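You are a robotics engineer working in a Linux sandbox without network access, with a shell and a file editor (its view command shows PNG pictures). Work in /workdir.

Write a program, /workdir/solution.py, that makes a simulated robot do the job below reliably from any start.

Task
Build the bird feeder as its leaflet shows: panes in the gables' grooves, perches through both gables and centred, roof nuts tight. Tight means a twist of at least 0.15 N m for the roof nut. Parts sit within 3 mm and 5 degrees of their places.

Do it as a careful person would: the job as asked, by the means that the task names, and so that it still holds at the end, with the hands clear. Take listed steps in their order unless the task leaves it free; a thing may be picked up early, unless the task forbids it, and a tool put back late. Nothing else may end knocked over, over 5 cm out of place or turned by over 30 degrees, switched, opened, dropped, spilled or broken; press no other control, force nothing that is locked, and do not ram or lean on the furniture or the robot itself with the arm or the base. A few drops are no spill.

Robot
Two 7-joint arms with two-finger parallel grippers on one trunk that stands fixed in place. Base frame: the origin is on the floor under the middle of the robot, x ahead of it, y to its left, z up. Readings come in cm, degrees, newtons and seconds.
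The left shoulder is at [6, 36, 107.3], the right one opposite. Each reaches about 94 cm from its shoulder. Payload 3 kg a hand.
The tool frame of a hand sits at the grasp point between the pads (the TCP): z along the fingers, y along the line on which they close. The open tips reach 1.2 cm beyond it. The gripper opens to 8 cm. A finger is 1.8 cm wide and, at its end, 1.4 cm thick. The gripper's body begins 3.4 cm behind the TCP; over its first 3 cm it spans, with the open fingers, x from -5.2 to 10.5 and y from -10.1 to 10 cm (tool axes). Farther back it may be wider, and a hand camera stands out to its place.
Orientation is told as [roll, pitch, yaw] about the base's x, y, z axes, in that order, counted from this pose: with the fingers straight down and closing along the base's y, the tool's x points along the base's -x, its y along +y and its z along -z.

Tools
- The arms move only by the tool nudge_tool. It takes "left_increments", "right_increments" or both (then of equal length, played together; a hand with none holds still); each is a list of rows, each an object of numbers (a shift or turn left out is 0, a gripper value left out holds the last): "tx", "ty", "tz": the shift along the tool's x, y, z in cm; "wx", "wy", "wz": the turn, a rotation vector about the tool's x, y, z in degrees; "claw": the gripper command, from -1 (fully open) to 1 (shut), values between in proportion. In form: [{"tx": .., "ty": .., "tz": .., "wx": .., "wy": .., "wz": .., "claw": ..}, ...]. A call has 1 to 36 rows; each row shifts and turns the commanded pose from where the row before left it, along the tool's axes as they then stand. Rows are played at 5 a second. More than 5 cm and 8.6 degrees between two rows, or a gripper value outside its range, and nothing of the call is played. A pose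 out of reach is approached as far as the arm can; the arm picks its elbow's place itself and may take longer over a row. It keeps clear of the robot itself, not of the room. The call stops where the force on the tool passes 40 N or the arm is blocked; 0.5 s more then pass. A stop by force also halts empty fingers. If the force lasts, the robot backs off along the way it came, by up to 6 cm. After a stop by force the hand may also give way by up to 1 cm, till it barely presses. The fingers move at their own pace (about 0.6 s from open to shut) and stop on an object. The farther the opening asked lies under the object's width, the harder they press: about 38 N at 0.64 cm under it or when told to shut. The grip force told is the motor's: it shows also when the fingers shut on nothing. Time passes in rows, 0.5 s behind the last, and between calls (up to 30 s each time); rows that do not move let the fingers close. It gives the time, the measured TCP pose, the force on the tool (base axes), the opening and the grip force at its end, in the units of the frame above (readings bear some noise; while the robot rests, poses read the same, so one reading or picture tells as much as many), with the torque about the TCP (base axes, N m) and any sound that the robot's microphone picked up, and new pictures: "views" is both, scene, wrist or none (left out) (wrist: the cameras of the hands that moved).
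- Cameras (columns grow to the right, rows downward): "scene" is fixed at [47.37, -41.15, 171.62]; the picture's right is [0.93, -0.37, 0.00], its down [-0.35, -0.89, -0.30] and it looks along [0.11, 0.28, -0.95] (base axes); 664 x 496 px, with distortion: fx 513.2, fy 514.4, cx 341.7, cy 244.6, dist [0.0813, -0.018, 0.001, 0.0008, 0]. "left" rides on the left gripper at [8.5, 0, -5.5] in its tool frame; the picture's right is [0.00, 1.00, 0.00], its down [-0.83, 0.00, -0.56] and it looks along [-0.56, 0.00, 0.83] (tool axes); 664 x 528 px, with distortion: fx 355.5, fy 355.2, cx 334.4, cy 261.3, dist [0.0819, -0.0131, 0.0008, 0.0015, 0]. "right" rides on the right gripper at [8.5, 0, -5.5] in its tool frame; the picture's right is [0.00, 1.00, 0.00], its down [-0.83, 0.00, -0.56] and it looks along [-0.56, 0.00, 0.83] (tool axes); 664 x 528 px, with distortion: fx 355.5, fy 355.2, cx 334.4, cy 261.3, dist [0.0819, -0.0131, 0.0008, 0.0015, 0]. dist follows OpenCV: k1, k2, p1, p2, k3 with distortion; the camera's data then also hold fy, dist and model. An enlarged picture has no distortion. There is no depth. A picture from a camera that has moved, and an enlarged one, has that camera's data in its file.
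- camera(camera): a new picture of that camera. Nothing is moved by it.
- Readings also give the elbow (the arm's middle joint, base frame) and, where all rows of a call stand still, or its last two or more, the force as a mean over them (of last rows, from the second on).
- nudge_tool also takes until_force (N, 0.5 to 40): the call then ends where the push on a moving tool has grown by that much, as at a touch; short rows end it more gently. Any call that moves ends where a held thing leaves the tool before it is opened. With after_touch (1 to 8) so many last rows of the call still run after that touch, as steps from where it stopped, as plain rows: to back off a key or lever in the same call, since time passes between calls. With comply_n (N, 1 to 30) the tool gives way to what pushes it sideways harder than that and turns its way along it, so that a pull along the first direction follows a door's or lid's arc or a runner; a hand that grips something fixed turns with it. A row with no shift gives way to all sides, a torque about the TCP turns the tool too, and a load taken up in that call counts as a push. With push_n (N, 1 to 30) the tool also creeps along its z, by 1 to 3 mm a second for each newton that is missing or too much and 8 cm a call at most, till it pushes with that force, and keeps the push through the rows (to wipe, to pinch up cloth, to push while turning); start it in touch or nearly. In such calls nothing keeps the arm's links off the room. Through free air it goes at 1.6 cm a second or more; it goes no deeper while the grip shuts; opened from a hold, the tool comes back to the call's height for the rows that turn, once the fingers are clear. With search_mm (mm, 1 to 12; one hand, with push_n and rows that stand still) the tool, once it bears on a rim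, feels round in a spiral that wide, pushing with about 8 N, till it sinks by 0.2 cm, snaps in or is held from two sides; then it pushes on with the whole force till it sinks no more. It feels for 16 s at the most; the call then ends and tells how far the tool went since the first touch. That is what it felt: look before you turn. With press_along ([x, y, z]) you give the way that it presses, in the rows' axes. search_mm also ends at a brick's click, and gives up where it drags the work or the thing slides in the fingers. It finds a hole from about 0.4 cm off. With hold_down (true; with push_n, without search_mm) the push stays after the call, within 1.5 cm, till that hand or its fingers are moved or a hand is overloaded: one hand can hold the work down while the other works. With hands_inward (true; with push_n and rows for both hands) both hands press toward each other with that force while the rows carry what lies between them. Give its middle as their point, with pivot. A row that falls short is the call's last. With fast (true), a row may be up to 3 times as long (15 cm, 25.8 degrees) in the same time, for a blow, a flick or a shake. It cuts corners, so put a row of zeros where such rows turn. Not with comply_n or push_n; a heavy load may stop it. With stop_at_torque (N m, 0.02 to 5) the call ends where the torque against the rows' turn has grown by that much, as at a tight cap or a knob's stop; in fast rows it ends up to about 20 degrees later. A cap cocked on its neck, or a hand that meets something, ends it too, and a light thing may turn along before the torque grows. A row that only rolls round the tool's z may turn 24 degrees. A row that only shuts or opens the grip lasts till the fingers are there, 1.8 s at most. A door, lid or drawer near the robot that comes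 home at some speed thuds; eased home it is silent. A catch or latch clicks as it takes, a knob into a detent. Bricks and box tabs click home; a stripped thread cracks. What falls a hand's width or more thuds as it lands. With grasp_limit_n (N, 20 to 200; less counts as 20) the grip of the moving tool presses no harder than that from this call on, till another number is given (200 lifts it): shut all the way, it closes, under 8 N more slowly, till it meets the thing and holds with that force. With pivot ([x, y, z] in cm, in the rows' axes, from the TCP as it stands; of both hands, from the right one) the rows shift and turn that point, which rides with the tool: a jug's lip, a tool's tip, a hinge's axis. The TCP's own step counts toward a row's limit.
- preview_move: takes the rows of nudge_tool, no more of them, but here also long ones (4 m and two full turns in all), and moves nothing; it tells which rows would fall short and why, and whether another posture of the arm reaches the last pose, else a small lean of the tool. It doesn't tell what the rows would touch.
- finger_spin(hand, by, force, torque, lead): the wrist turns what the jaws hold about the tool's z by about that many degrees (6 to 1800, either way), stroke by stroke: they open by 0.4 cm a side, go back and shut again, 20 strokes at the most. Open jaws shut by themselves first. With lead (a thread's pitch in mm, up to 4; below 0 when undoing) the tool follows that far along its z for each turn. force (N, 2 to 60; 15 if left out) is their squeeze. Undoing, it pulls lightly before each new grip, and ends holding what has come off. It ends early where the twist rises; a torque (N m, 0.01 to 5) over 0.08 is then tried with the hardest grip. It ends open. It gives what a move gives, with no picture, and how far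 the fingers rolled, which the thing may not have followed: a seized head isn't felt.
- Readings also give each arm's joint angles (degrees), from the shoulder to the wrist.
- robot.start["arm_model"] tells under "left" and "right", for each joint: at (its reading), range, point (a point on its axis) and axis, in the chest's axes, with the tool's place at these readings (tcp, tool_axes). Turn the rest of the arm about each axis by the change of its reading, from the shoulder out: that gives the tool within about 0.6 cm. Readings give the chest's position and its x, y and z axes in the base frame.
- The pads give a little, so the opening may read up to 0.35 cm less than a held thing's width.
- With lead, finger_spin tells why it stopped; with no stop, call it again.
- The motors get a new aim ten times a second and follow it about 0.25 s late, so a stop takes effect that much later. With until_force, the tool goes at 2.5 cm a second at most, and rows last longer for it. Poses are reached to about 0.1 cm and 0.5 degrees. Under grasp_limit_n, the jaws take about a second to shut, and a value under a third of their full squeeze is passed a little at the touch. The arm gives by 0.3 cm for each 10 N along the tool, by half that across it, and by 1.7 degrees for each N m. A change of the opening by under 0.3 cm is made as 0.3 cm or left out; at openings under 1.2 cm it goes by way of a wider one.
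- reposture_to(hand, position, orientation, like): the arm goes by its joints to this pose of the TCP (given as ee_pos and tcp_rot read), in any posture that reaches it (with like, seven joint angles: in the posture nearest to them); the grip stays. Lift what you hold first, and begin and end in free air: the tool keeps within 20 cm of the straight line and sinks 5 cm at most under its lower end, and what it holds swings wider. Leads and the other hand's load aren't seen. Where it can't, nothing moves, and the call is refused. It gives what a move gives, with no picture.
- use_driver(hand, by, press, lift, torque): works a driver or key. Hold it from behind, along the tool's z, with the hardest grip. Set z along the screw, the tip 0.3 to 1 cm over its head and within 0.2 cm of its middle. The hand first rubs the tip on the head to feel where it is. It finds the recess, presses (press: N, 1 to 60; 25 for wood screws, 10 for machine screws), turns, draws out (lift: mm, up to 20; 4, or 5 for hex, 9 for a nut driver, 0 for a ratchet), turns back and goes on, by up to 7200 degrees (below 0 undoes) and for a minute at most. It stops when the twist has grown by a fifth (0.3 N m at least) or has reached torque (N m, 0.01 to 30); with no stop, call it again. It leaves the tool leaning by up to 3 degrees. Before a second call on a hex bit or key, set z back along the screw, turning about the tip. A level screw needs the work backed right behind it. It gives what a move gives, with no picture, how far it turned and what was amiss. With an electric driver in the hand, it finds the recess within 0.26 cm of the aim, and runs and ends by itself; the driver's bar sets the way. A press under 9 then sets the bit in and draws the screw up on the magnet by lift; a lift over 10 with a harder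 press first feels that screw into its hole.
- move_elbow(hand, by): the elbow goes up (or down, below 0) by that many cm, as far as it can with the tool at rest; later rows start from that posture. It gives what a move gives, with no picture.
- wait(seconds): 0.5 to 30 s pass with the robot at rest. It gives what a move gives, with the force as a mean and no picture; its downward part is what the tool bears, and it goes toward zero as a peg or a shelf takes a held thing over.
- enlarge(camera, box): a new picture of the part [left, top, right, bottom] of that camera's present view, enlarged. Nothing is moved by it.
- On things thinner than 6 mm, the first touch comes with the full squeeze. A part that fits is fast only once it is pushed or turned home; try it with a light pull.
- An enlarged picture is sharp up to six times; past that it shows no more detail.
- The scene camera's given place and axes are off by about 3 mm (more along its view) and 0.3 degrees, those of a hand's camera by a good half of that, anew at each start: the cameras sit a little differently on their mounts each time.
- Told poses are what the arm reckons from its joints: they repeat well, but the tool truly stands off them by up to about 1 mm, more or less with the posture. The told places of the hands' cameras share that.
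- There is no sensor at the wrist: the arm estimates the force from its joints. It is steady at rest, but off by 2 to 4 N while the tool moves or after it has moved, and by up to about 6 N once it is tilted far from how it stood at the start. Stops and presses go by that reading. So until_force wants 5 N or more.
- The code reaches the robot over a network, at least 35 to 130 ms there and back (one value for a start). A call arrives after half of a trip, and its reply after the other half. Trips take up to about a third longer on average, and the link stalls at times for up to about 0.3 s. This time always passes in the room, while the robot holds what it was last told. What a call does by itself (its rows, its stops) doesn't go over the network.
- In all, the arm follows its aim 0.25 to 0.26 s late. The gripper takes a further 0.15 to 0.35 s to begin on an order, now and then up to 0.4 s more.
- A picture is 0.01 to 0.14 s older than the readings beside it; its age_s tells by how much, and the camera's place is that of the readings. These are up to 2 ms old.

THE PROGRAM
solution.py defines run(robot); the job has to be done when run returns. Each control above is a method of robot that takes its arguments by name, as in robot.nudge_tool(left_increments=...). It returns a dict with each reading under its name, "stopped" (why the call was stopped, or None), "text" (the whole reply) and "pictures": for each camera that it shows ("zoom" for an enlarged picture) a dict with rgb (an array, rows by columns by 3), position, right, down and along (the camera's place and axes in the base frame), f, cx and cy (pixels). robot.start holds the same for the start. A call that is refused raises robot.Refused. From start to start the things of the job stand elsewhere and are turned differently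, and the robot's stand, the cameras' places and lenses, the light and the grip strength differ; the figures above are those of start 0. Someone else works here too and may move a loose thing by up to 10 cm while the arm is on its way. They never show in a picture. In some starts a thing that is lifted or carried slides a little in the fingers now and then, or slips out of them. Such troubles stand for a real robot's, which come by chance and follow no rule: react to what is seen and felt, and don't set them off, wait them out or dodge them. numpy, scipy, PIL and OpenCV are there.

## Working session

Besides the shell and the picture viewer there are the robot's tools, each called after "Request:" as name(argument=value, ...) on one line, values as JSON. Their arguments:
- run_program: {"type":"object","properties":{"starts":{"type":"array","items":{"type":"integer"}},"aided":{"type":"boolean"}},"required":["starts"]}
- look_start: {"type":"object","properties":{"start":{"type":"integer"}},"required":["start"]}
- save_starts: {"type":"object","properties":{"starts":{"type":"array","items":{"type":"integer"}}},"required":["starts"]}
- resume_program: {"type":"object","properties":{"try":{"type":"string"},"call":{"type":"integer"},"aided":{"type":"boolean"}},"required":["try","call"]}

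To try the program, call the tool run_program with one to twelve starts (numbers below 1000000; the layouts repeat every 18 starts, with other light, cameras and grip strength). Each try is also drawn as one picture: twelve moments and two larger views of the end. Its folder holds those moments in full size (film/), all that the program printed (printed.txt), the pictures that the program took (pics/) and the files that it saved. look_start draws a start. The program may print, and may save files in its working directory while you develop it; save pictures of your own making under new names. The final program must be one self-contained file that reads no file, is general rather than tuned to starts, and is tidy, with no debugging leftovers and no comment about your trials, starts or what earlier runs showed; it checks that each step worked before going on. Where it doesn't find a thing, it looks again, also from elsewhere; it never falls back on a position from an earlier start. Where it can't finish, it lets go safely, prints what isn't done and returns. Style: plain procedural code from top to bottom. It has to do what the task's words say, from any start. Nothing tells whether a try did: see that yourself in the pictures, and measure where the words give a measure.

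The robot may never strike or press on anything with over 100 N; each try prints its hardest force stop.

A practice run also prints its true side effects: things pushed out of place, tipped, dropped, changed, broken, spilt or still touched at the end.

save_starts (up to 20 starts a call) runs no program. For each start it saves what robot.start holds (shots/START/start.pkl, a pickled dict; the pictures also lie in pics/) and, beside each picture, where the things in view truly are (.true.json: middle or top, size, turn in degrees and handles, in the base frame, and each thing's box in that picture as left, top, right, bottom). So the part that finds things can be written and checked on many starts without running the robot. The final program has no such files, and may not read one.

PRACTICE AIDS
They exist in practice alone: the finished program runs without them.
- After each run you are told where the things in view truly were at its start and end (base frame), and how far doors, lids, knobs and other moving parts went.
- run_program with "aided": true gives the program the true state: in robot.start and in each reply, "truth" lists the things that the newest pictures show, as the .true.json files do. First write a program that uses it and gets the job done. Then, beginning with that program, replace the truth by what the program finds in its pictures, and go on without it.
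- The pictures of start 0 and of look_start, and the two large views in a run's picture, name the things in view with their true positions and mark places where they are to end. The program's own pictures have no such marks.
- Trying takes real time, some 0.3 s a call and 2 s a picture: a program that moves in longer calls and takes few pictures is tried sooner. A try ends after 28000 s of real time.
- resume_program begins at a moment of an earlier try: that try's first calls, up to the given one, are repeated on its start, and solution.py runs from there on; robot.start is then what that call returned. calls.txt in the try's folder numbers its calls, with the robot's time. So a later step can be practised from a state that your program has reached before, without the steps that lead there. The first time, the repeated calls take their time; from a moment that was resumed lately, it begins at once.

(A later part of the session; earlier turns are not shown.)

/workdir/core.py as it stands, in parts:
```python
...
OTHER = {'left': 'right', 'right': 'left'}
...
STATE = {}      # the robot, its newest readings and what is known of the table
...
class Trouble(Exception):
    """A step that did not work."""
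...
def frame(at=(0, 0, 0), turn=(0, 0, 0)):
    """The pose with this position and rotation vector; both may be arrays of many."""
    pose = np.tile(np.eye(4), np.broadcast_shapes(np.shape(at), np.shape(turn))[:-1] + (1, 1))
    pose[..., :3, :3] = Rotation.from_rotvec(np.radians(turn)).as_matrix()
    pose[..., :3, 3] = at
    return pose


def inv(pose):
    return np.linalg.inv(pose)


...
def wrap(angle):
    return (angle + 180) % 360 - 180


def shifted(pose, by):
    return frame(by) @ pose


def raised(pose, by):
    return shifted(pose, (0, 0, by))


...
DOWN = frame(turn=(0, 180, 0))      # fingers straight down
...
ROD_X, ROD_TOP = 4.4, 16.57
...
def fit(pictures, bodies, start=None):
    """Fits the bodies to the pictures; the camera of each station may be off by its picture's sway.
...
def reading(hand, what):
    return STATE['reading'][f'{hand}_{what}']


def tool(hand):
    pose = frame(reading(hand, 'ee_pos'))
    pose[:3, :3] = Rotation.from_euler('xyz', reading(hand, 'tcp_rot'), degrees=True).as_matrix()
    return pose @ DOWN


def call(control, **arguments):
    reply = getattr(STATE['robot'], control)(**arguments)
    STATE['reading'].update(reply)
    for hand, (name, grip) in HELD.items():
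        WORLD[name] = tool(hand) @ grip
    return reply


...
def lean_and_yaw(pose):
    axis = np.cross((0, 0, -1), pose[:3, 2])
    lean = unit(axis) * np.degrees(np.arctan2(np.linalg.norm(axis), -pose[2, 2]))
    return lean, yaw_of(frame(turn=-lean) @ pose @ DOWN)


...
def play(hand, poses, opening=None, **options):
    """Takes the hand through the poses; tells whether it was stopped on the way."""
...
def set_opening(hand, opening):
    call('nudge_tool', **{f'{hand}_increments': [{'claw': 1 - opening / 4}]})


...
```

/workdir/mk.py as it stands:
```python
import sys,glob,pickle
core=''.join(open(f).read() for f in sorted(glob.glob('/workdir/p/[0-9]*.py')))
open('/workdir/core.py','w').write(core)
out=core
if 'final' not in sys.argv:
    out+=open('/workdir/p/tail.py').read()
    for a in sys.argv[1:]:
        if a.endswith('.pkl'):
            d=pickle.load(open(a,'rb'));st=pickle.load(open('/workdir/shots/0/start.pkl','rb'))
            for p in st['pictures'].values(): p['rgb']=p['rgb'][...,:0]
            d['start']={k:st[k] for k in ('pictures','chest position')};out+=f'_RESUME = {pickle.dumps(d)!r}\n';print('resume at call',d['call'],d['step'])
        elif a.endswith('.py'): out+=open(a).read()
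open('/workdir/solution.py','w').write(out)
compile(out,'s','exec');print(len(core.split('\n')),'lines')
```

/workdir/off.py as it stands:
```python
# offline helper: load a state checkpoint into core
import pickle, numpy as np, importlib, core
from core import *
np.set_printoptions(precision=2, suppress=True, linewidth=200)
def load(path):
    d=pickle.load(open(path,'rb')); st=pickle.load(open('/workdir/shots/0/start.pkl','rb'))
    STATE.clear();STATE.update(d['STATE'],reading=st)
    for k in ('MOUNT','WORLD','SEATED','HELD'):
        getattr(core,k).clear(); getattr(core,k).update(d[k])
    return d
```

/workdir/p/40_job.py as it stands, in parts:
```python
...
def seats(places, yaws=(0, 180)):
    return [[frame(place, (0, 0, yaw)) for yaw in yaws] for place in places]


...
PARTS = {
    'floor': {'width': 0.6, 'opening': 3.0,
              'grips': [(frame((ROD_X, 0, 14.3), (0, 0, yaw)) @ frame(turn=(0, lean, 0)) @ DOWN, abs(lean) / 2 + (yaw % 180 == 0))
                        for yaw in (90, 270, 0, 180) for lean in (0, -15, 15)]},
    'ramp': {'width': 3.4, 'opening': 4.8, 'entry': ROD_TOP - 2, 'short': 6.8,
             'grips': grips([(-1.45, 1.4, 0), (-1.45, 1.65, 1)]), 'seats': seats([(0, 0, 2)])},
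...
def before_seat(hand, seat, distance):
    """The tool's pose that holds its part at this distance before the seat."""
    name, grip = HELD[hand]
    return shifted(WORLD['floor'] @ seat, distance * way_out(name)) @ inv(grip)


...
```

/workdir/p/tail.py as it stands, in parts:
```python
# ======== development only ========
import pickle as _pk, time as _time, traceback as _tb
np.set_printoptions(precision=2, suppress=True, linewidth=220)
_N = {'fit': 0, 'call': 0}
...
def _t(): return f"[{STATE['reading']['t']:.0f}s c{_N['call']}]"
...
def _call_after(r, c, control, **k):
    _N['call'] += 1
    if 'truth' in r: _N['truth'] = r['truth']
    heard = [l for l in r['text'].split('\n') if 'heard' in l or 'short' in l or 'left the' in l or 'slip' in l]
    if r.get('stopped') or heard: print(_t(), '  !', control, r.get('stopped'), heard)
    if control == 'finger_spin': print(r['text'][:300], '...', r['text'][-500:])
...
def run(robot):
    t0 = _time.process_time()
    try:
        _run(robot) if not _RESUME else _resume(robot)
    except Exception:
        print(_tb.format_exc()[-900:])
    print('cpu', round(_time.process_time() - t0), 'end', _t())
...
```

View /workdir/runs/013_start19/film.png

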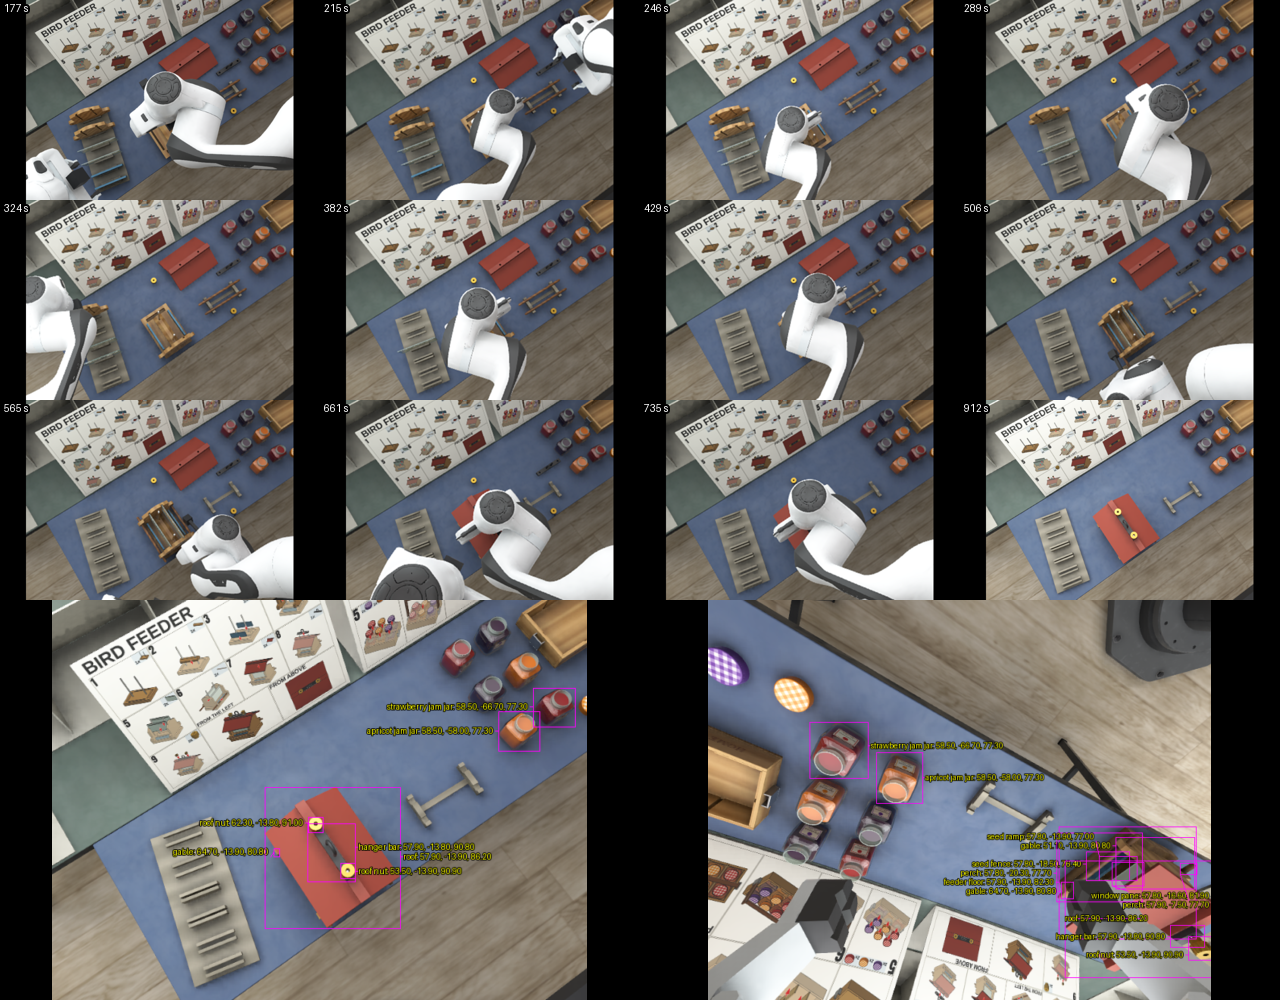

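```bash
cd /workdir && cat > x1.py <<'EOF'

def _show(r, hand, tag):
    extra = {k: v for k, v in r.items() if not k.startswith(('left_', 'right_', 'chest', 'pictures', 'text', 't', 'truth'))}
    print(_t(), tag, extra, 'pos', reading(hand, 'ee_pos'), reading(hand, 'tcp_rot'), 'F', reading(hand, 'force'), 'T', reading(hand, 'wrist_torque'), reading(hand, 'finger_gap'), reading(hand, 'grasp_force'))
def screw_on(hand, seat):
    play(hand, [before_seat(hand, seat, d) for d in np.arange(-0.3, -0.7, -0.05)], until_force=6)
    _show(STATE['reading'], hand, 'down')
    for by in (120, 1800, 1800):
        r = call('finger_spin', hand=hand, by=by, force=15, lead=1.0, torque=0.25)
        _show(r, hand, 'spin')
        if r['fingers rolled'] < by - 30: break
    if 'truth' in r: print([t for t in r['truth'] if 'nut' in str(t)][:1])
EOF
sed -i "/if control == 'finger_spin': print/d" p/tail.py; python mk.py runs/013_start19/state_nut1.pkl x1.py
```

```text
resume at call 325 nut 1
1192 lines
```

Request:
resume_program(try="013_start19", call=325, aided=true)

```text
start 19: the program ran to its end; ended at 849 s after 26 calls; force stops 0; side effects: none; picture: runs/014_start19/film.png
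truly, at the start (base frame, cm): feeder floor middle [68.6, -11.9, 82.3], turned 175.0 degrees; gable middle [72.0, 7.4, 80.6], turned -13.0 degrees; seed fence middle [53.7, 11.6, 76.2], turned -103.0 degrees; window pane middle [62.2, 9.7, 78.1], turned -103.0 degrees; perch middle [54.4, -39.1, 75.6], turned -92.0 degrees; gable middle [77.8, 6.1, 80.6], turned -13.0 degrees; seed fence middle [57.8, 10.7, 76.2], turned -103.0 degrees; window pane middle [66.7, 8.6, 78.1], turned -103.0 degrees; perch middle [58.6, -39.3, 75.6], turned -92.0 degrees; seed ramp middle [63.9, -35.1, 75.0], turned -90.0 degrees; roof middle [75.4, -36.7, 76.6], turned -87.0 degrees; hanger bar middle [53.7, -11.2, 76.0], turned -109.0 degrees; roof nut middle [76.7, -21.2, 74.9], turned 7.0 degrees; roof nut middle [49.9, -39.2, 74.9], turned -13.0 degrees; board rack middle [65.8, 8.8, 75.5], turned -103.0 degrees; dowel rest middle [56.5, -39.2, 74.8], turned -92.0 degrees
truly, at the end (base frame, cm): feeder floor middle [57.8, -14.1, 82.3], turned 180.0 degrees; gable middle [51.0, -14.2, 80.8], turned 180.0 degrees; seed fence middle [57.8, -18.8, 76.4], turned 0.0 degrees; window pane middle [57.8, -11.6, 81.9], turned 0.0 degrees; perch middle [57.8, -20.6, 77.7], turned 0.0 degrees; gable middle [64.6, -14.2, 80.8], turned 0.0 degrees; seed fence middle [57.8, -9.6, 76.4], turned 0.0 degrees; window pane middle [57.8, -16.8, 81.9], turned 0.0 degrees; perch middle [57.9, -7.8, 77.7], turned -1.0 degrees; seed ramp middle [57.8, -14.2, 77.0], turned 0.0 degrees; roof middle [57.8, -14.1, 86.2], turned -180.0 degrees; hanger bar middle [57.7, -14.2, 90.8], turned 180.0 degrees; roof nut middle [76.7, -21.2, 74.9], turned 7.0 degrees; roof nut middle [62.2, -14.2, 90.8],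 turned 49.0 degrees; board rack middle [65.8, 8.9, 75.5], turned -103.0 degrees; dowel rest middle [56.5, -39.2, 74.8], turned -92.0 degrees
of its own': '', '1.10 times; it has an f, cx and cy of its own': '', '2.33 times; it has an f, cx and cy of its own': '', 'stopped in row 8 (right hand)': "the force on the tool changed by as much as was asked; the commanded pose now lies on the row's line, as far along as the tool got"} pos [62.45, -14.14, 92.14] [-0.1, 1.0, 44.9] F [-1.5, -0.7, 0.6] T [0.12, -0.12, 0.06] 2.09 20.9
[778s c344] spin {'stopped': None, 'fingers rolled': 120.0, 'strokes': 2} pos [62.41, -14.12, 92.12] [-0.8, -0.6, -75.2] F [-3.1, -0.3, 0.5] T [0.02, -0.19, 0.13] 3.28 0.0
[837s c345] spin {'stopped': None, 'fingers rolled': 940.0, 'strokes': 6} pos [62.11, -14.37, 91.92] [-0.9, -0.1, -116.2] F [-1.1, -2.7, 0.5] T [0.28, -0.07, 0.1] 3.29 0.0
[{'name': 'roof nut', 'centre': [76.7, -21.2, 74.9], 'size': [2.2, 2.2, 1.9], 'yaw': 7.0, 'tilt': 0, 'foot_top_z': [74.0, 75.9]}]
[840s c348]   fit3 nut 1 q0.83 d[-0.13  0.02 -0.65] [-0.12 -0.53  0.  ] | floor q0.86 d[-0.1   0.02  0.02] [-0.02  0.01 -0.08] sway 0.03/0.04
[840s c348]   seat nut 1 [-0.07 -0.06 -0.67] [-0.12 -0.55  0.08]
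[840s c348] == install nut 2
[840s c348] take nut 2 right cost 0.4 grip [0.  0.  1.9] lean/yaw [0. 0. 0.] 25.0 stretch/q7 [ 64.1 -13.4]
[847s c350]   ! nudge_tool None ['right hand out of reach, approached as far as the arm can: row 8 (row 8: joint 7 at its end (1 is at the shoulder); short by 0.4 cm and 5.0 degrees)']
[849s c351]   ! nudge_tool None ['right hand out of reach, approached as far as the arm can: row 2 (row 2: joint 2, 7 at its end (1 is at the shoulder); short by 1.5 cm and 0.0 degrees)']
 else _resume(robot)
                                    ~~~~~~~^^^^^^^
  File "solution.py", line 1261, in _resume
    assemble(STEPS[STEPS.index(d['step']):])
    ~~~~~~~~^^^^^^^^^^^^^^^^^^^^^^^^^^^^^^^^
  File "solution.py", line 1176, in assemble
    install(name)
    ~~~~~~~^^^^^^
  File "solution.py", line 1205, in g
    r = f(*a, **k)
  File "solution.py", line 1150, in install
    take(name, choice)
    ~~~~^^^^^^^^^^^^^^
  File "solution.py", line 1205, in g
    r = f(*a, **k)
  File "solution.py", line 993, in take
    travel(hand, within_reach(hand, raised(WORLD[name] @ choice['take'], 7)), opening=part['opening'])
    ~~~~~~^^^^^^^^^^^^^^^^^^^^^^^^^^^^^^^^^^^^^^^^^^^^^^^^^^^^^^^^^^^^^^^^^^^^^^^^^^^^^^^^^^^^^^^^^^^^
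  File "solution.py", line 701, in travel
    raise Trouble(f'the {hand} hand did not get to its goal')
<run_path>.Trouble: the right hand did not get to its goal

cpu 4 end [849s c351]
```

```bash
cd /workdir && cat > x1.py <<'EOF'

PARTS['nut']['seats'] = seats([(ROD_X, 0, ROD_TOP), (-ROD_X, 0, ROD_TOP)], (55,))
def _show(hand, tag):
    print(_t(), tag, reading(hand, 'ee_pos'), reading(hand, 'tcp_rot'), 'F', reading(hand, 'force'), 'T', reading(hand, 'wrist_torque'), reading(hand, 'finger_gap'))
def roll(hand, angle, step=22, **options):
    count = int(np.ceil(abs(angle) / step))
    return call('nudge_tool', **{f'{hand}_increments': [{'wz': float(angle / count)}] * count}, **options)['stopped']
def screw_on(hand, seat):
    play(hand, [before_seat(hand, seat, d) for d in np.arange(-0.3, -0.6, -0.04)], until_force=5)
    _show(hand, 'down')
    start = frame(tool(hand)[:3, 3], (0, 0, lean_and_yaw(tool(hand))[1])) @ DOWN
    turned = 0; stops = 0
    for stroke in range(26):
        stopped = roll(hand, 110, stop_at_torque=0.25)
        angle = wrap(lean_and_yaw(start)[1] - lean_and_yaw(tool(hand))[1]); turned += angle
        held = reading(hand, 'wrist_torque')[2]
        if stopped or stroke % 6 == 0: _show(hand, f'stroke {stroke} {angle:.0f} {turned:.0f}')
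        set_opening(hand, 3.0)
        if stopped or stroke % 6 == 0: print('   net torque', round(held - reading(hand, 'wrist_torque')[2], 2))
        if stopped:
            print([(t['name'], t['centre'], t['yaw']) for t in call('camera', camera=OTHER[hand])['truth'] if t['name'] in ('roof nut', 'feeder floor')])
        roll(hand, -angle)
        play(hand, [raised(start, -turned / 3600)] * 2)
        set_opening(hand, 0)
        stops += bool(stopped)
        if stops == 2: break
    print('== mark', _N['call'])
    for push, torque in ((0.25, 0.35), (0.25, 0.5), (0.4, 1.0)):
        play(hand, [raised(start, -turned / 3600 - push)] * 2)
        _show(hand, 'pushed')
        stopped = roll(hand, 60, 3, stop_at_torque=torque)
        angle = wrap(lean_and_yaw(start)[1] - lean_and_yaw(tool(hand))[1])
        held = reading(hand, 'wrist_torque')[2]
        _show(hand, f'hard {torque} {angle:.0f}')
        set_opening(hand, 3.0)
        print('   net torque', round(held - reading(hand, 'wrist_torque')[2], 2))
        print([(t['name'], t['centre'], t['yaw']) for t in call('camera', camera=OTHER[hand])['truth'] if t['name'] in ('roof nut', 'feeder floor')])
        roll(hand, -angle)
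        play(hand, [raised(start, -turned / 3600)] * 2)
        set_opening(hand, 0)
    raise Trouble('done')
EOF
python - <<'EOF'
s=open('/workdir/p/tail.py').read()
s=s.replace("print(_t(), '  !', control, r.get('stopped'), heard)","print(_t(), '  !', str(r.get('stopped'))[:62], [h[:150] for h in heard] or '')")
s=s.replace("print(_tb.format_exc()[-900:])","print('EXC', [f'{f.name}:{f.lineno}' for f in _tb.extract_tb(_sys.exc_info()[2]) if f.name != 'g'], repr(_sys.exc_info()[1]))")
s=s.replace("import pickle as _pk,","import sys as _sys, pickle as _pk,")
open('/workdir/p/tail.py','w').write(s)
EOF
python mk.py runs/013_start19/state_nut1.pkl x1.py
```

```text
resume at call 325 nut 1
1192 lines
```

Request:
resume_program(try="013_start19", call=325, aided=true)

```text
start 19: the program ran to its end; ended at 940 s after 133 calls; force stops 0; side effects: bf nut1 is still touched; picture: runs/015_start19/film.png
truly, at the start (base frame, cm): feeder floor middle [68.6, -11.9, 82.3], turned 175.0 degrees; gable middle [72.0, 7.4, 80.6], turned -13.0 degrees; seed fence middle [53.7, 11.6, 76.2], turned -103.0 degrees; window pane middle [62.2, 9.7, 78.1], turned -103.0 degrees; perch middle [54.4, -39.1, 75.6], turned -92.0 degrees; gable middle [77.8, 6.1, 80.6], turned -13.0 degrees; seed fence middle [57.8, 10.7, 76.2], turned -103.0 degrees; window pane middle [66.7, 8.6, 78.1], turned -103.0 degrees; perch middle [58.6, -39.3, 75.6], turned -92.0 degrees; seed ramp middle [63.9, -35.1, 75.0], turned -90.0 degrees; roof middle [75.4, -36.7, 76.6], turned -87.0 degrees; hanger bar middle [53.7, -11.2, 76.0], turned -109.0 degrees; roof nut middle [76.7, -21.2, 74.9], turned 7.0 degrees; roof nut middle [49.9, -39.2, 74.9], turned -13.0 degrees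; board rack middle [65.8, 8.8, 75.5], turned -103.0 degrees; dowel rest middle [56.5, -39.2, 74.8], turned -92.0 degrees
truly, at the end (base frame, cm): feeder floor middle [58.1, -14.0, 82.3], turned 178.0 degrees; gable middle [51.3, -13.8, 80.8], turned 178.0 degrees; window pane middle [58.1, -11.5, 81.9], turned -2.0 degrees; gable middle [64.9, -14.2, 80.8], turned -2.0 degrees; seed fence middle [58.2, -9.4, 76.4], turned -2.0 degrees; perch middle [58.3, -7.6, 77.7], turned -2.0 degrees; seed ramp middle [58.1, -14.0, 77.0], turned -2.0 degrees; roof middle [58.1, -13.9, 86.1], turned 179.0 degrees; hanger bar middle [58.1, -14.0, 90.8], turned 179.0 degrees; roof nut middle [76.7, -21.2, 74.9], turned 7.0 degrees; roof nut middle [62.5, -14.1, 90.5], turned 41.0 degrees; board rack middle [65.8, 8.9, 75.5], turned -103.0 degrees; dowel rest middle [56.5, -39.2, 74.8], turned -92.0 degrees; feeder leaflet middle [95.9, -17.0, 87.3], turned -90.0 degrees
0.1, -3.0, -0.4] off [-0.   -0.04 -0.33] q7 -39.8 pred -34
[765s c340] down [62.46, -14.08, 92.15] [-0.4, 0.4, 55.4] F [0.3, -3.1, 3.1] T [0.42, 0.05, 0.15] 2.09
[767s c341] stroke 0 110 110 [62.44, -14.09, 92.11] [-0.2, -0.7, -55.0] F [-3.4, -3.5, 3.4] T [0.3, -0.28, 0.09] 2.09
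   net torque 0.03
[813s c371] stroke 6 111 772 [62.48, -14.18, 91.92] [0.0, -0.1, -55.2] F [-1.5, -1.2, 0.3] T [0.23, -0.22, 0.03] 2.09
   net torque 0.04
[829s c381]   ! stopped in row 3 (right hand): the torque grew by the amount a 
[829s c381] stroke 8 56 939 [62.49, -14.05, 91.86] [-0.1, -0.1, -0.7] F [-0.4, -2.4, -0.1] T [0.29, -0.09, -0.08] 2.12
   net torque 0.02
[('feeder floor', [58.1, -14.1, 82.3], 180.0), ('roof nut', [76.7, -21.2, 74.9], 7.0), ('roof nut', [62.5, -14.1, 90.9], -175.0)]
[857s c402] stroke 12 110 1381 [62.49, -14.18, 91.78] [0.0, 0.0, -55.0] F [-2.7, -1.1, -1.2] T [0.21, -0.27, 0.1] 2.09
   net torque 0.15
[902s c432]   ! stopped in row 4 (right hand): the torque grew by the amount a 
[902s c432] stroke 18 61 1993 [62.41, -14.12, 91.61] [-0.2, 0.0, -5.7] F [-2.7, -2.5, 1.4] T [0.16, -0.23, 0.06] 2.09
   net torque 0.01
[('feeder floor', [58.1, -14.0, 82.3], 178.0), ('roof nut', [76.7, -21.2, 74.9], 7.0), ('roof nut', [62.5, -14.2, 90.6], -143.0)]
== mark 437
[907s c438] pushed [62.47, -14.11, 91.61] [-0.1, -0.2, 55.4] F [-2.7, -1.2, 2.8] T [0.04, -0.22, -0.03] 2.09
[912s c439] hard 0.35 60 [62.49, -14.12, 91.59] [0.0, 0.0, -4.6] F [-0.5, -1.7, 4.1] T [0.16, 0.03, -0.06] 2.09
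   net torque -0.03
[('feeder floor', [58.1, -14.0, 82.3], 179.0), ('roof nut', [76.7, -21.2, 74.9], 7.0), ('roof nut', [62.5, -14.1, 90.6], 158.0)]
[919s c445] pushed [62.46, -14.08, 91.61] [0.2, 0.0, 55.4] F [-1.4, -2.2, 4.5] T [0.12, -0.07, 0.09] 2.09
[923s c446] hard 0.5 60 [62.47, -14.09, 91.59] [-0.1, 0.0, -4.3] F [-3.9, -2.9, 3.6] T [0.29, -0.41, 0.1] 2.09
   net torque 0.02
[('feeder floor', [58.0, -14.0, 82.3], 179.0), ('roof nut', [76.7, -21.2, 74.9], 7.0), ('roof nut', [62.4, -14.1, 90.6], 100.0)]
[930s c452] pushed [62.49, -14.14, 91.56] [0.0, -0.2, 55.2] F [-4.7, -1.8, 6.9] T [0.17, -0.24, 0.0] 2.09
[934s c453] hard 1.0 60 [62.5, -14.11, 91.53] [0.0, -0.2, -4.4] F [-2.8, -3.9, 5.0] T [0.23, -0.2, 0.19] 2.09
   net torque 0.07
[('feeder floor', [58.1, -14.0, 82.3], 178.0), ('roof nut', [76.7, -21.2, 74.9], 7.0), ('roof nut', [62.5, -14.1, 90.5], 41.0)]
EXC ['run:1252', '_resume:1261', 'assemble:1176', 'install:1159', 'screw_on:1304'] Trouble('done')
cpu 3 end [940s c458]
```

```bash
cd /workdir && cat > x2.py <<'EOF'

def _show(hand, tag):
    print(_t(), tag, reading(hand, 'ee_pos'), reading(hand, 'tcp_rot'), 'F', reading(hand, 'force'), 'T', reading(hand, 'wrist_torque'), reading(hand, 'finger_gap'))
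def roll(hand, angle, step=22, **options):
    count = int(np.ceil(abs(angle) / step))
    return call('nudge_tool', **{f'{hand}_increments': [{'wz': float(angle / count)}] * count}, **options)['stopped']
def _truth():
    return [(t['centre'], t['yaw']) for t in call('camera', camera='left')['truth'] if t['name'] in ('roof nut', 'feeder floor') and t['centre'][2] > 80]
def assemble(steps):
    hand = 'right'
    start = frame(tool(hand)[:3, 3], (0, 0, 55)) @ DOWN
    for k, push in enumerate((0.1, 0.1, 0.3, 0.5)):
        play(hand, [raised(start, -push)] * 2)
        _show(hand, 'pushed')
        log = []
        for i in range(10):
            roll(hand, 8, 4)
            log.append(f"{lean_and_yaw(tool(hand))[1]:.0f}:{reading(hand, 'wrist_torque')[2]:.2f}")
            if i in (4, 9): log.append(str([y for c, y in _truth()]))
        print(*log)
        angle = wrap(lean_and_yaw(start)[1] - lean_and_yaw(tool(hand))[1])
        held = call('wait', seconds=0.5)['right_wrist_torque'][2]
        _show(hand, 'end')
        set_opening(hand, 3.0)
        print('   net torque', round(held - reading(hand, 'wrist_torque')[2], 2), _truth(), [call('wait', seconds=0.5)['right_wrist_torque'][2] for _ in range(4)])
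        roll(hand, -angle)
        play(hand, [start] * 2)
        set_opening(hand, 0)
    set_opening(hand, 3.0)
EOF
python mk.py runs/013_start19/state_nut1.pkl x2.py
```

```text
resume at call 325 nut 1
1192 lines
```

Request:
resume_program(try="015_start19", call=458, aided=true)

```text
start 19: the program ran to its end; ended at 1027 s after 93 calls; force stops 0; side effects: none; picture: runs/016_start19/film.png
truly, at the start (base frame, cm): feeder floor middle [68.6, -11.9, 82.3], turned 175.0 degrees; gable middle [72.0, 7.4, 80.6], turned -13.0 degrees; seed fence middle [53.7, 11.6, 76.2], turned -103.0 degrees; window pane middle [62.2, 9.7, 78.1], turned -103.0 degrees; perch middle [54.4, -39.1, 75.6], turned -92.0 degrees; gable middle [77.8, 6.1, 80.6], turned -13.0 degrees; seed fence middle [57.8, 10.7, 76.2], turned -103.0 degrees; window pane middle [66.7, 8.6, 78.1], turned -103.0 degrees; perch middle [58.6, -39.3, 75.6], turned -92.0 degrees; seed ramp middle [63.9, -35.1, 75.0], turned -90.0 degrees; roof middle [75.4, -36.7, 76.6], turned -87.0 degrees; hanger bar middle [53.7, -11.2, 76.0], turned -109.0 degrees; roof nut middle [76.7, -21.2, 74.9], turned 7.0 degrees; roof nut middle [49.9, -39.2, 74.9], turned -13.0 degrees; board rack middle [65.8, 8.8, 75.5], turned -103.0 degrees; dowel rest middle [56.5, -39.2, 74.8], turned -92.0 degrees
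truly, at the end (base frame, cm): feeder floor middle [58.1, -13.9, 82.3], turned 178.0 degrees; gable middle [51.3, -13.7, 80.8], turned 178.0 degrees; window pane middle [58.2, -11.4, 81.9], turned -2.0 degrees; gable middle [64.9, -14.2, 80.8], turned -2.0 degrees; seed fence middle [58.3, -9.3, 76.4], turned -2.0 degrees; perch middle [58.4, -7.5, 77.7], turned -3.0 degrees; seed ramp middle [58.1, -14.0, 77.0], turned -2.0 degrees; roof middle [58.1, -13.9, 86.1], turned 178.0 degrees; hanger bar middle [58.1, -14.0, 90.8], turned 178.0 degrees; roof nut middle [76.7, -21.2, 74.9], turned 7.0 degrees; roof nut middle [62.5, -14.1, 90.5], turned 16.0 degrees; board rack middle [65.8, 8.9, 75.5], turned -103.0 degrees; dowel rest middle [56.5, -39.2, 74.8], turned -92.0 degrees; feeder leaflet middle [95.9, -17.0, 87.3], turned -90.0 degrees
[941s c326] pushed [62.47, -14.08, 91.6] [0.1, 0.0, 55.1] F [-1.8, -1.3, 2.1] T [0.02, -0.42, 0.07] 2.09
47:0.17 39:0.23 31:0.15 23:0.18 15:0.01 [178.0, 21.0] 7:-0.01 -1:0.21 -9:0.01 -17:-0.02 -25:0.07 [178.0, 20.0]
[952s c339] end [62.45, -14.08, 91.53] [0.2, 0.0, -25.0] F [-2.4, -1.6, -2.2] T [0.2, -0.35, 0.03] 2.09
   net torque 0.09 [([58.1, -14.0, 82.3], 178.0), ([62.5, -14.1, 90.5], 20.0)] [-0.05, -0.05, -0.05, -0.06]
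[962s c349] pushed [62.46, -14.12, 91.62] [0.1, 0.1, 54.6] F [-2.9, -2.3, 1.4] T [0.44, -0.49, 0.04] 2.14
47:0.22 39:0.18 31:0.11 23:0.09 15:0.11 [178.0, 19.0] 7:0.11 -1:0.25 -9:0.12 -17:-0.07 -25:0.10 [178.0, 19.0]
[973s c362] end [62.49, -14.07, 91.52] [0.1, 0.0, -25.2] F [-1.4, -2.5, 1.2] T [0.43, -0.27, 0.07] 2.09
   net torque 0.07 [([58.1, -14.0, 82.3], 178.0), ([62.5, -14.1, 90.5], 19.0)] [-0.01, -0.02, 0.0, 0.0]
[984s c372] pushed [62.45, -14.01, 91.64] [-0.1, -0.3, 55.1] F [-3.7, -1.0, 6.0] T [0.34, -0.34, 0.01] 2.12
47:0.19 39:0.00 31:0.13 23:0.23 15:0.07 [178.0, 18.0] 7:-0.05 -0:0.23 -9:0.10 -17:0.03 -25:0.00 [178.0, 17.0]
[995s c385] end [62.44, -14.05, 91.49] [0.3, -0.2, -25.1] F [-1.0, -0.4, 4.5] T [0.31, -0.14, -0.01] 2.09
   net torque 0.01 [([58.1, -13.9, 82.3], 178.0), ([62.5, -14.1, 90.5], 17.0)] [-0.01, -0.01, -0.02, -0.01]
[1006s c395] pushed [62.48, -14.09, 91.6] [-0.1, -0.4, 55.3] F [-6.4, -3.0, 8.4] T [0.24, -0.36, 0.01] 2.11
47:0.12 39:0.12 32:0.31 23:0.18 15:0.31 [178.0, 16.0] 7:0.18 -1:0.30 -9:0.26 -17:0.15 -25:0.02 [178.0, 16.0]
[1017s c408] end [62.51, -14.08, 91.17] [0.0, 0.0, -24.8] F [-1.6, -2.9, 1.6] T [0.33, -0.18, 0.02] 2.11
   net torque -0.04 [([58.1, -13.9, 82.3], 178.0), ([62.5, -14.1, 90.5], 16.0)] [0.04, 0.04, 0.05, 0.03]
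cpu 0 end [1028s c418]
```

```bash
cd /workdir && python - <<'EOF'
s=open('x2.py').read()
i=s.index('def assemble')
open('xh.py','w').write(s[:i])
open('x3.py','w').write(s[:i]+'''def assemble(steps):
    hand = 'right'
    start = frame((62.48, -14.1, 91.62), (0, 0, 55)) @ DOWN
    play(hand, [start] * 2)
    for lim in (None, 200, 60):
        call('nudge_tool', right_increments=[{'claw': 1}] * 8, **({'grasp_limit_n': lim} if lim else {}))
        print(lim, reading(hand, 'grasp_force'), reading(hand, 'finger_gap'))
        set_opening(hand, 3.0)
    call('nudge_tool', right_increments=[{'claw': 0.25}], grasp_limit_n=200)
    print(_truth())
    for tq in (0.15, 0.2, 0.3, 0.6):
        r = call('finger_spin', hand=hand, by=60, force=60, torque=tq, lead=1.0)
        print(tq, [l for l in r['text'].split('\\n') if not l.startswith(('left', 'right_', 'chest'))], _truth())
        _show(hand, 'after')
        roll(hand, -wrap(55 - lean_and_yaw(tool(hand))[1]))
        play(hand, [start] * 2)
''')
EOF
python mk.py runs/013_start19/state_nut1.pkl x3.py; tail -1 runs/016_start19/calls.txt; grep -h "grasp_force\|took" runs/00*/printed.txt | head
```

```text
resume at call 325 nut 1
1192 lines
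551 1027.5 s nudge_tool
left_grasp_force: 0.0
right_grasp_force: 0.1
left_grasp_force: 0.1
right_grasp_force: 0.1
left_grasp_force: 0.1
right_grasp_force: 0.1
right_grasp_force: 28.6
left_grasp_force: 0.0
right_grasp_force: 0.1
left_grasp_force: 0.1
```

Request:
resume_program(try="016_start19", call=551, aided=true)

```text
start 19: the program ran to its end; ended at 1083 s after 25 calls; force stops 0; side effects: none; picture: runs/017_start19/film.png
truly, at the start (base frame, cm): feeder floor middle [68.6, -11.9, 82.3], turned 175.0 degrees; gable middle [72.0, 7.4, 80.6], turned -13.0 degrees; seed fence middle [53.7, 11.6, 76.2], turned -103.0 degrees; window pane middle [62.2, 9.7, 78.1], turned -103.0 degrees; perch middle [54.4, -39.1, 75.6], turned -92.0 degrees; gable middle [77.8, 6.1, 80.6], turned -13.0 degrees; seed fence middle [57.8, 10.7, 76.2], turned -103.0 degrees; window pane middle [66.7, 8.6, 78.1], turned -103.0 degrees; perch middle [58.6, -39.3, 75.6], turned -92.0 degrees; seed ramp middle [63.9, -35.1, 75.0], turned -90.0 degrees; roof middle [75.4, -36.7, 76.6], turned -87.0 degrees; hanger bar middle [53.7, -11.2, 76.0], turned -109.0 degrees; roof nut middle [76.7, -21.2, 74.9], turned 7.0 degrees; roof nut middle [49.9, -39.2, 74.9], turned -13.0 degrees; board rack middle [65.8, 8.8, 75.5], turned -103.0 degrees; dowel rest middle [56.5, -39.2, 74.8], turned -92.0 degrees
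truly, at the end (base frame, cm): feeder floor middle [58.1, -13.9, 82.3], turned 177.0 degrees; gable middle [51.3, -13.5, 80.8], turned 177.0 degrees; window pane middle [58.2, -11.4, 81.9], turned -3.0 degrees; gable middle [64.9, -14.4, 80.8], turned -4.0 degrees; seed fence middle [58.4, -9.4, 76.4], turned -3.0 degrees; perch middle [58.5, -7.5, 77.7], turned -4.0 degrees; seed ramp middle [58.1, -14.0, 77.0], turned -3.0 degrees; roof middle [58.1, -13.9, 86.1], turned 177.0 degrees; hanger bar middle [58.1, -14.0, 90.8], turned 177.0 degrees; roof nut middle [76.7, -21.2, 74.9], turned 7.0 degrees; roof nut middle [62.5, -14.2, 90.5], turned 13.0 degrees; board rack middle [65.8, 8.9, 75.5], turned -103.0 degrees; dowel rest middle [56.5, -39.2, 74.8], turned -92.0 degrees; feeder leaflet middle [95.9, -17.0, 87.3], turned -90.0 degrees
None 20.7 2.11
200 21.0 2.11
60 21.3 2.11
[([58.1, -13.9, 82.3], 178.0), ([62.5, -14.1, 90.5], 16.0)]
[1053s c335]   ! the twist at the wrist rose to the torque asked for 
0.15 ['t: 1052.8', 'fingers rolled: 0.0', 'strokes: 2', 'stopped: the twist at the wrist rose to the torque asked for'] [([58.1, -13.9, 82.3], 178.0), ([62.5, -14.1, 90.5], 16.0)]
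[1053s c336] after [62.47, -14.08, 91.62] [0.3, -0.2, 54.3] F [-1.1, -0.9, -0.7] T [0.03, -0.25, 0.04] 3.31
0.2 ['t: 1062.2', 'fingers rolled: 60.0', 'strokes: 1'] [([58.2, -14.0, 82.3], 177.0), ([62.6, -14.2, 90.5], 15.0)]
[1062s c340] after [62.46, -14.03, 91.6] [-0.1, 0.0, -4.8] F [-3.5, -0.4, -1.1] T [0.09, -0.48, -0.03] 3.3
0.3 ['t: 1072.1', 'fingers rolled: 60.0', 'strokes: 1'] [([58.1, -13.9, 82.3], 177.0), ([62.5, -14.2, 90.5], 14.0)]
[1072s c344] after [62.5, -14.14, 91.62] [0.3, 0.2, -5.5] F [-1.9, -1.1, -1.1] T [0.29, -0.2, -0.01] 3.3
0.6 ['t: 1080.9', 'fingers rolled: 60.0', 'strokes: 1'] [([58.1, -13.9, 82.3], 177.0), ([62.5, -14.2, 90.5], 13.0)]
[1081s c348] after [62.51, -14.15, 91.61] [0.0, -0.2, -5.2] F [-2.4, -0.3, 0.3] T [0.14, -0.37, 0.01] 3.3
cpu 0 end [1083s c350]
```

```bash
cd /workdir && grep -l "grasp_force: 28" runs/00*/printed.txt; cat xh.py > x4.py; cat >> x4.py <<'EOF'
def assemble(steps):
    hand = 'right'
    start = frame((62.5, -14.15, 91.62), (0, 0, 55)) @ DOWN
    # axial slip
    play(hand, [raised(start, 0.35)] * 3); set_opening(hand, 0)
    log = []
    for d in np.arange(0.2, -1.0, -0.15):
        play(hand, [shifted(tool(hand), (0, 0, start[2, 3] + d - tool(hand)[2, 3]))] * 2)
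        log.append(f"{d:.2f}/{reading(hand, 'ee_pos')[2]:.2f}:{reading(hand, 'force')[2]:.1f}")
        if reading(hand, 'ee_pos')[2] < 91.2: break
    print(*log)
    set_opening(hand, 3.0)
    play(hand, [start] * 3)
    for shut in (3.0, 0):
        log = []
        for tq in (0.15, 0.2, 0.25, 0.3, 0.35, 0.4):
            for k in range(3):
                set_opening(hand, shut)
                st = STATE['robot'].nudge_tool(right_increments=[{'wz': 6.0}] * 10, stop_at_torque=tq); STATE['reading'].update(st)
                angle = wrap(55 - lean_and_yaw(tool(hand))[1])
                log.append(f"{tq}:{angle:.0f}/{reading(hand, 'wrist_torque')[2]:.2f}")
                set_opening(hand, 3.0); roll(hand, -angle); play(hand, [start] * 2)
        print(shut, *log, _truth())
    for gap, push in ((1.6, 20), (1.6, 30), (1.0, 30), (1.9, 30)):
        play(hand, [raised(start, 1.6)] * 3); set_opening(hand, gap)
        call('nudge_tool', right_increments=[{'tz': 0.05}] * 14, until_force=6)
        call('nudge_tool', right_increments=[{}] * 8 + [{'wz': 5.0}] * 14, push_n=push)
        _show(hand, f'press {gap} {push}')
        angle = wrap(55 - lean_and_yaw(tool(hand))[1])
        play(hand, [raised(tool(hand), 1.2)] * 3); roll(hand, -angle)
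        print(_truth())
EOF
python mk.py runs/013_start19/state_nut1.pkl x4.py; tail -1 runs/017_start19/calls.txt
```

```text
runs/007_start1/printed.txt
resume at call 325 nut 1
1192 lines
576 1083.2 s nudge_tool
```

Request:
resume_program(try="017_start19", call=576, aided=true)

```text
start 19: the program ran to its end; ended at 1379 s after 220 calls; force stops 1, the hardest at 40 N; side effects: none; picture: runs/018_start19/film.png
truly, at the start (base frame, cm): feeder floor middle [68.6, -11.9, 82.3], turned 175.0 degrees; gable middle [72.0, 7.4, 80.6], turned -13.0 degrees; seed fence middle [53.7, 11.6, 76.2], turned -103.0 degrees; window pane middle [62.2, 9.7, 78.1], turned -103.0 degrees; perch middle [54.4, -39.1, 75.6], turned -92.0 degrees; gable middle [77.8, 6.1, 80.6], turned -13.0 degrees; seed fence middle [57.8, 10.7, 76.2], turned -103.0 degrees; window pane middle [66.7, 8.6, 78.1], turned -103.0 degrees; perch middle [58.6, -39.3, 75.6], turned -92.0 degrees; seed ramp middle [63.9, -35.1, 75.0], turned -90.0 degrees; roof middle [75.4, -36.7, 76.6], turned -87.0 degrees; hanger bar middle [53.7, -11.2, 76.0], turned -109.0 degrees; roof nut middle [76.7, -21.2, 74.9], turned 7.0 degrees; roof nut middle [49.9, -39.2, 74.9], turned -13.0 degrees; board rack middle [65.8, 8.8, 75.5], turned -103.0 degrees; dowel rest middle [56.5, -39.2, 74.8], turned -92.0 degrees
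truly, at the end (base frame, cm): feeder floor middle [58.3, -13.5, 82.3], turned 174.0 degrees; gable middle [51.6, -12.8, 80.8], turned 174.0 degrees; window pane middle [58.6, -11.0, 81.9], turned -6.0 degrees; gable middle [65.1, -14.3, 80.8], turned -6.0 degrees; seed fence middle [58.8, -9.0, 76.4], turned -6.0 degrees; perch middle [59.2, -7.2, 77.7], turned -7.0 degrees; seed ramp middle [58.4, -13.6, 77.0], turned -6.0 degrees; roof middle [58.3, -13.5, 86.1], turned 174.0 degrees; hanger bar middle [58.3, -13.6, 90.8], turned 174.0 degrees; roof nut middle [76.7, -21.2, 74.9], turned 7.0 degrees; roof nut middle [62.7, -14.0, 90.5], turned 6.0 degrees; board rack middle [65.8, 8.9, 75.5], turned -103.0 degrees; dowel rest middle [56.5, -39.2, 74.8], turned -92.0 degrees; feeder leaflet middle [95.9, -17.0, 87.3], turned -90.0 degrees
0.20/91.92:2.2 0.05/91.92:6.1 -0.10/91.77:11.2 -0.25/91.49:13.4 -0.40/91.49:17.7 -0.55/90.85:13.5
3.0 0.15:13/-0.05 0.15:39/0.11 0.15:36/-0.05 0.2:60/0.06 0.2:60/0.06 0.2:60/-0.02 0.25:60/0.09 0.25:61/-0.06 0.25:52/-0.06 0.3:60/-0.02 0.3:60/-0.01 0.3:60/0.01 0.35:61/-0.03 0.35:61/0.07 0.35:60/-0.04 0.4:61/0.04 0.4:60/0.13 0.4:61/-0.04 [([58.1, -13.9, 82.3], 176.0), ([62.5, -14.1, 90.5], 13.0)]
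0 0.15:1/0.02 0.15:0/0.19 0.15:32/0.30 0.2:2/0.14 0.2:1/0.10 0.2:6/0.06 0.25:3/0.38 0.25:60/0.11 0.25:4/0.10 0.3:60/0.10 0.3:2/0.10 0.3:60/0.19 0.35:60/-0.07 0.35:60/-0.10 0.35:8/0.11 0.4:60/0.02 0.4:61/-0.06 0.4:60/0.00 [([58.2, -13.7, 82.3], 174.0), ([62.5, -14.2, 90.5], 6.0)]
[1336s c484]   ! stopped in row 14 (right hand): the force on the tool changed  
[1341s c485] press 1.6 20 [62.83, -14.29, 92.72] [0.4, -0.4, -15.1] F [-1.4, -4.3, 20.4] T [0.31, -0.53, 0.24] 1.64
[([58.2, -13.7, 82.3], 174.0), ([62.6, -14.1, 90.5], 6.0)]
[1349s c491]   ! stopped in row 12 (right hand): the force on the tool changed  
[1354s c492] press 1.6 30 [62.9, -14.23, 92.72] [0.3, -0.7, -15.5] F [-3.4, -8.1, 29.3] T [0.06, -0.24, 0.08] 1.58
[([58.2, -13.6, 82.3], 174.0), ([62.6, -14.1, 90.5], 6.0)]
[1361s c498]   ! stopped in row 6 (right hand): the force on the tool changed b 
[1366s c499] press 1.0 30 [62.61, -14.39, 92.73] [0.3, -0.1, -14.6] F [-7.1, -6.4, 32.7] T [0.39, -0.12, 0.11] 0.86
[([58.3, -13.5, 82.3], 174.0), ([62.6, -14.0, 90.5], 6.0)]
[1373s c505]   ! stopped in row 7 (right hand): the force on the tool changed b 
[1377s c506]   ! stopped in row 17 (right hand): the force on the tool passed i 
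[1377s c506] press 1.9 30 [62.71, -13.9, 92.74] [0.0, 0.0, 17.0] F [-2.0, -3.5, 0.4] T [0.6, -0.13, 0.07] 1.86
[([58.3, -13.5, 82.3], 174.0), ([62.7, -14.0, 90.5], 6.0)]
cpu 0 end [1379s c509]
```

```bash
cd /workdir && cat >> off.py <<'EOF'
def load_fit(path):
    pics,bodies,start=pickle.load(open(path,'rb'))
    for p in pics: p['smooth']=cv2.GaussianBlur(p['rgb'].astype(np.float32),(0,0),0.9)
    return pics,bodies,start
EOF
cat > t3.py <<'EOF'
from off import *
import glob,collections
acc=collections.defaultdict(list)
for f in sorted(glob.glob('runs/01[23]_start19/fit*.pkl')):
    pics,bodies,start=load_fit(f)
    if len(bodies)<2 or len(pics)<2: continue
    poses,found,sw=fit(pics,bodies,start)
    pics=[dict(p,pose=p['pose']@sw[p['station']],sway=(0.02,0.03)) for p in pics]
    names=bodies[1][0]
    p2,found,_=fit(pics,[([n],poses[n],(0.08,0.08,0.08,0.2,0.2,0.2)) for n in names],poses)
    for n in names[1:]:
        rel=inv(p2['floor'])@p2[n]; nom=inv(poses['floor'])@poses[n]
        acc[n].append(np.r_[rel[:3,3],p2[n][2,3]-74,found[n]])
    acc['floor'].append(np.r_[0,0,0,p2['floor'][2,3]-74,found['floor']])
for n,v in acc.items(): print(n,len(v),np.median(v,axis=0),np.std(v,axis=0))
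EOF
python t3.py
```

```text
ramp 17 [-0.01 -0.04  2.01  2.05  0.63] [0.03 0.09 0.05 0.07 0.26]
floor 17 [0.   0.   0.   0.04 0.91] [0.   0.   0.   0.04 0.06]
fence 1 16 [-0.   -4.62  0.84  0.9   0.37] [0.01 0.02 0.06 0.08 0.43]
fence 2 15 [0.04 4.58 0.79 0.84 0.97] [0.01 0.03 0.03 0.03 0.05]
gable 1 14 [-6.8  -0.02  0.9   0.93  0.84] [0.02 0.04 0.04 0.02 0.04]
gable 2 12 [ 6.83 -0.04  0.88  0.94  0.82] [0.01 0.02 0.03 0.03 0.06]
pane 1 11 [0.01 2.53 4.42 4.48 0.95] [0.01 0.05 0.03 0.04 0.08]
pane 2 10 [ 0.   -2.58  4.36  4.42  0.5 ] [0.01 0.04 0.05 0.03 0.32]
perch 1 9 [0.04 6.35 3.69 3.77 0.82] [0.01 0.03 0.04 0.03 0.07]
perch 2 8 [ 0.01 -6.48  3.76  3.83  0.5 ] [0.01 0.05 0.11 0.1  0.28]
roof 4 [ 0.04 -0.    9.6   9.63  0.85] [0.01 0.03 0.03 0.01 0.05]
bar 2 [-0.01  0.05 14.83 14.82  0.66] [0.04 0.11 0.02 0.03 0.24]
nut 1 1 [ 4.41  0.01 16.6  16.59  0.28] [0. 0. 0. 0. 0.]
```

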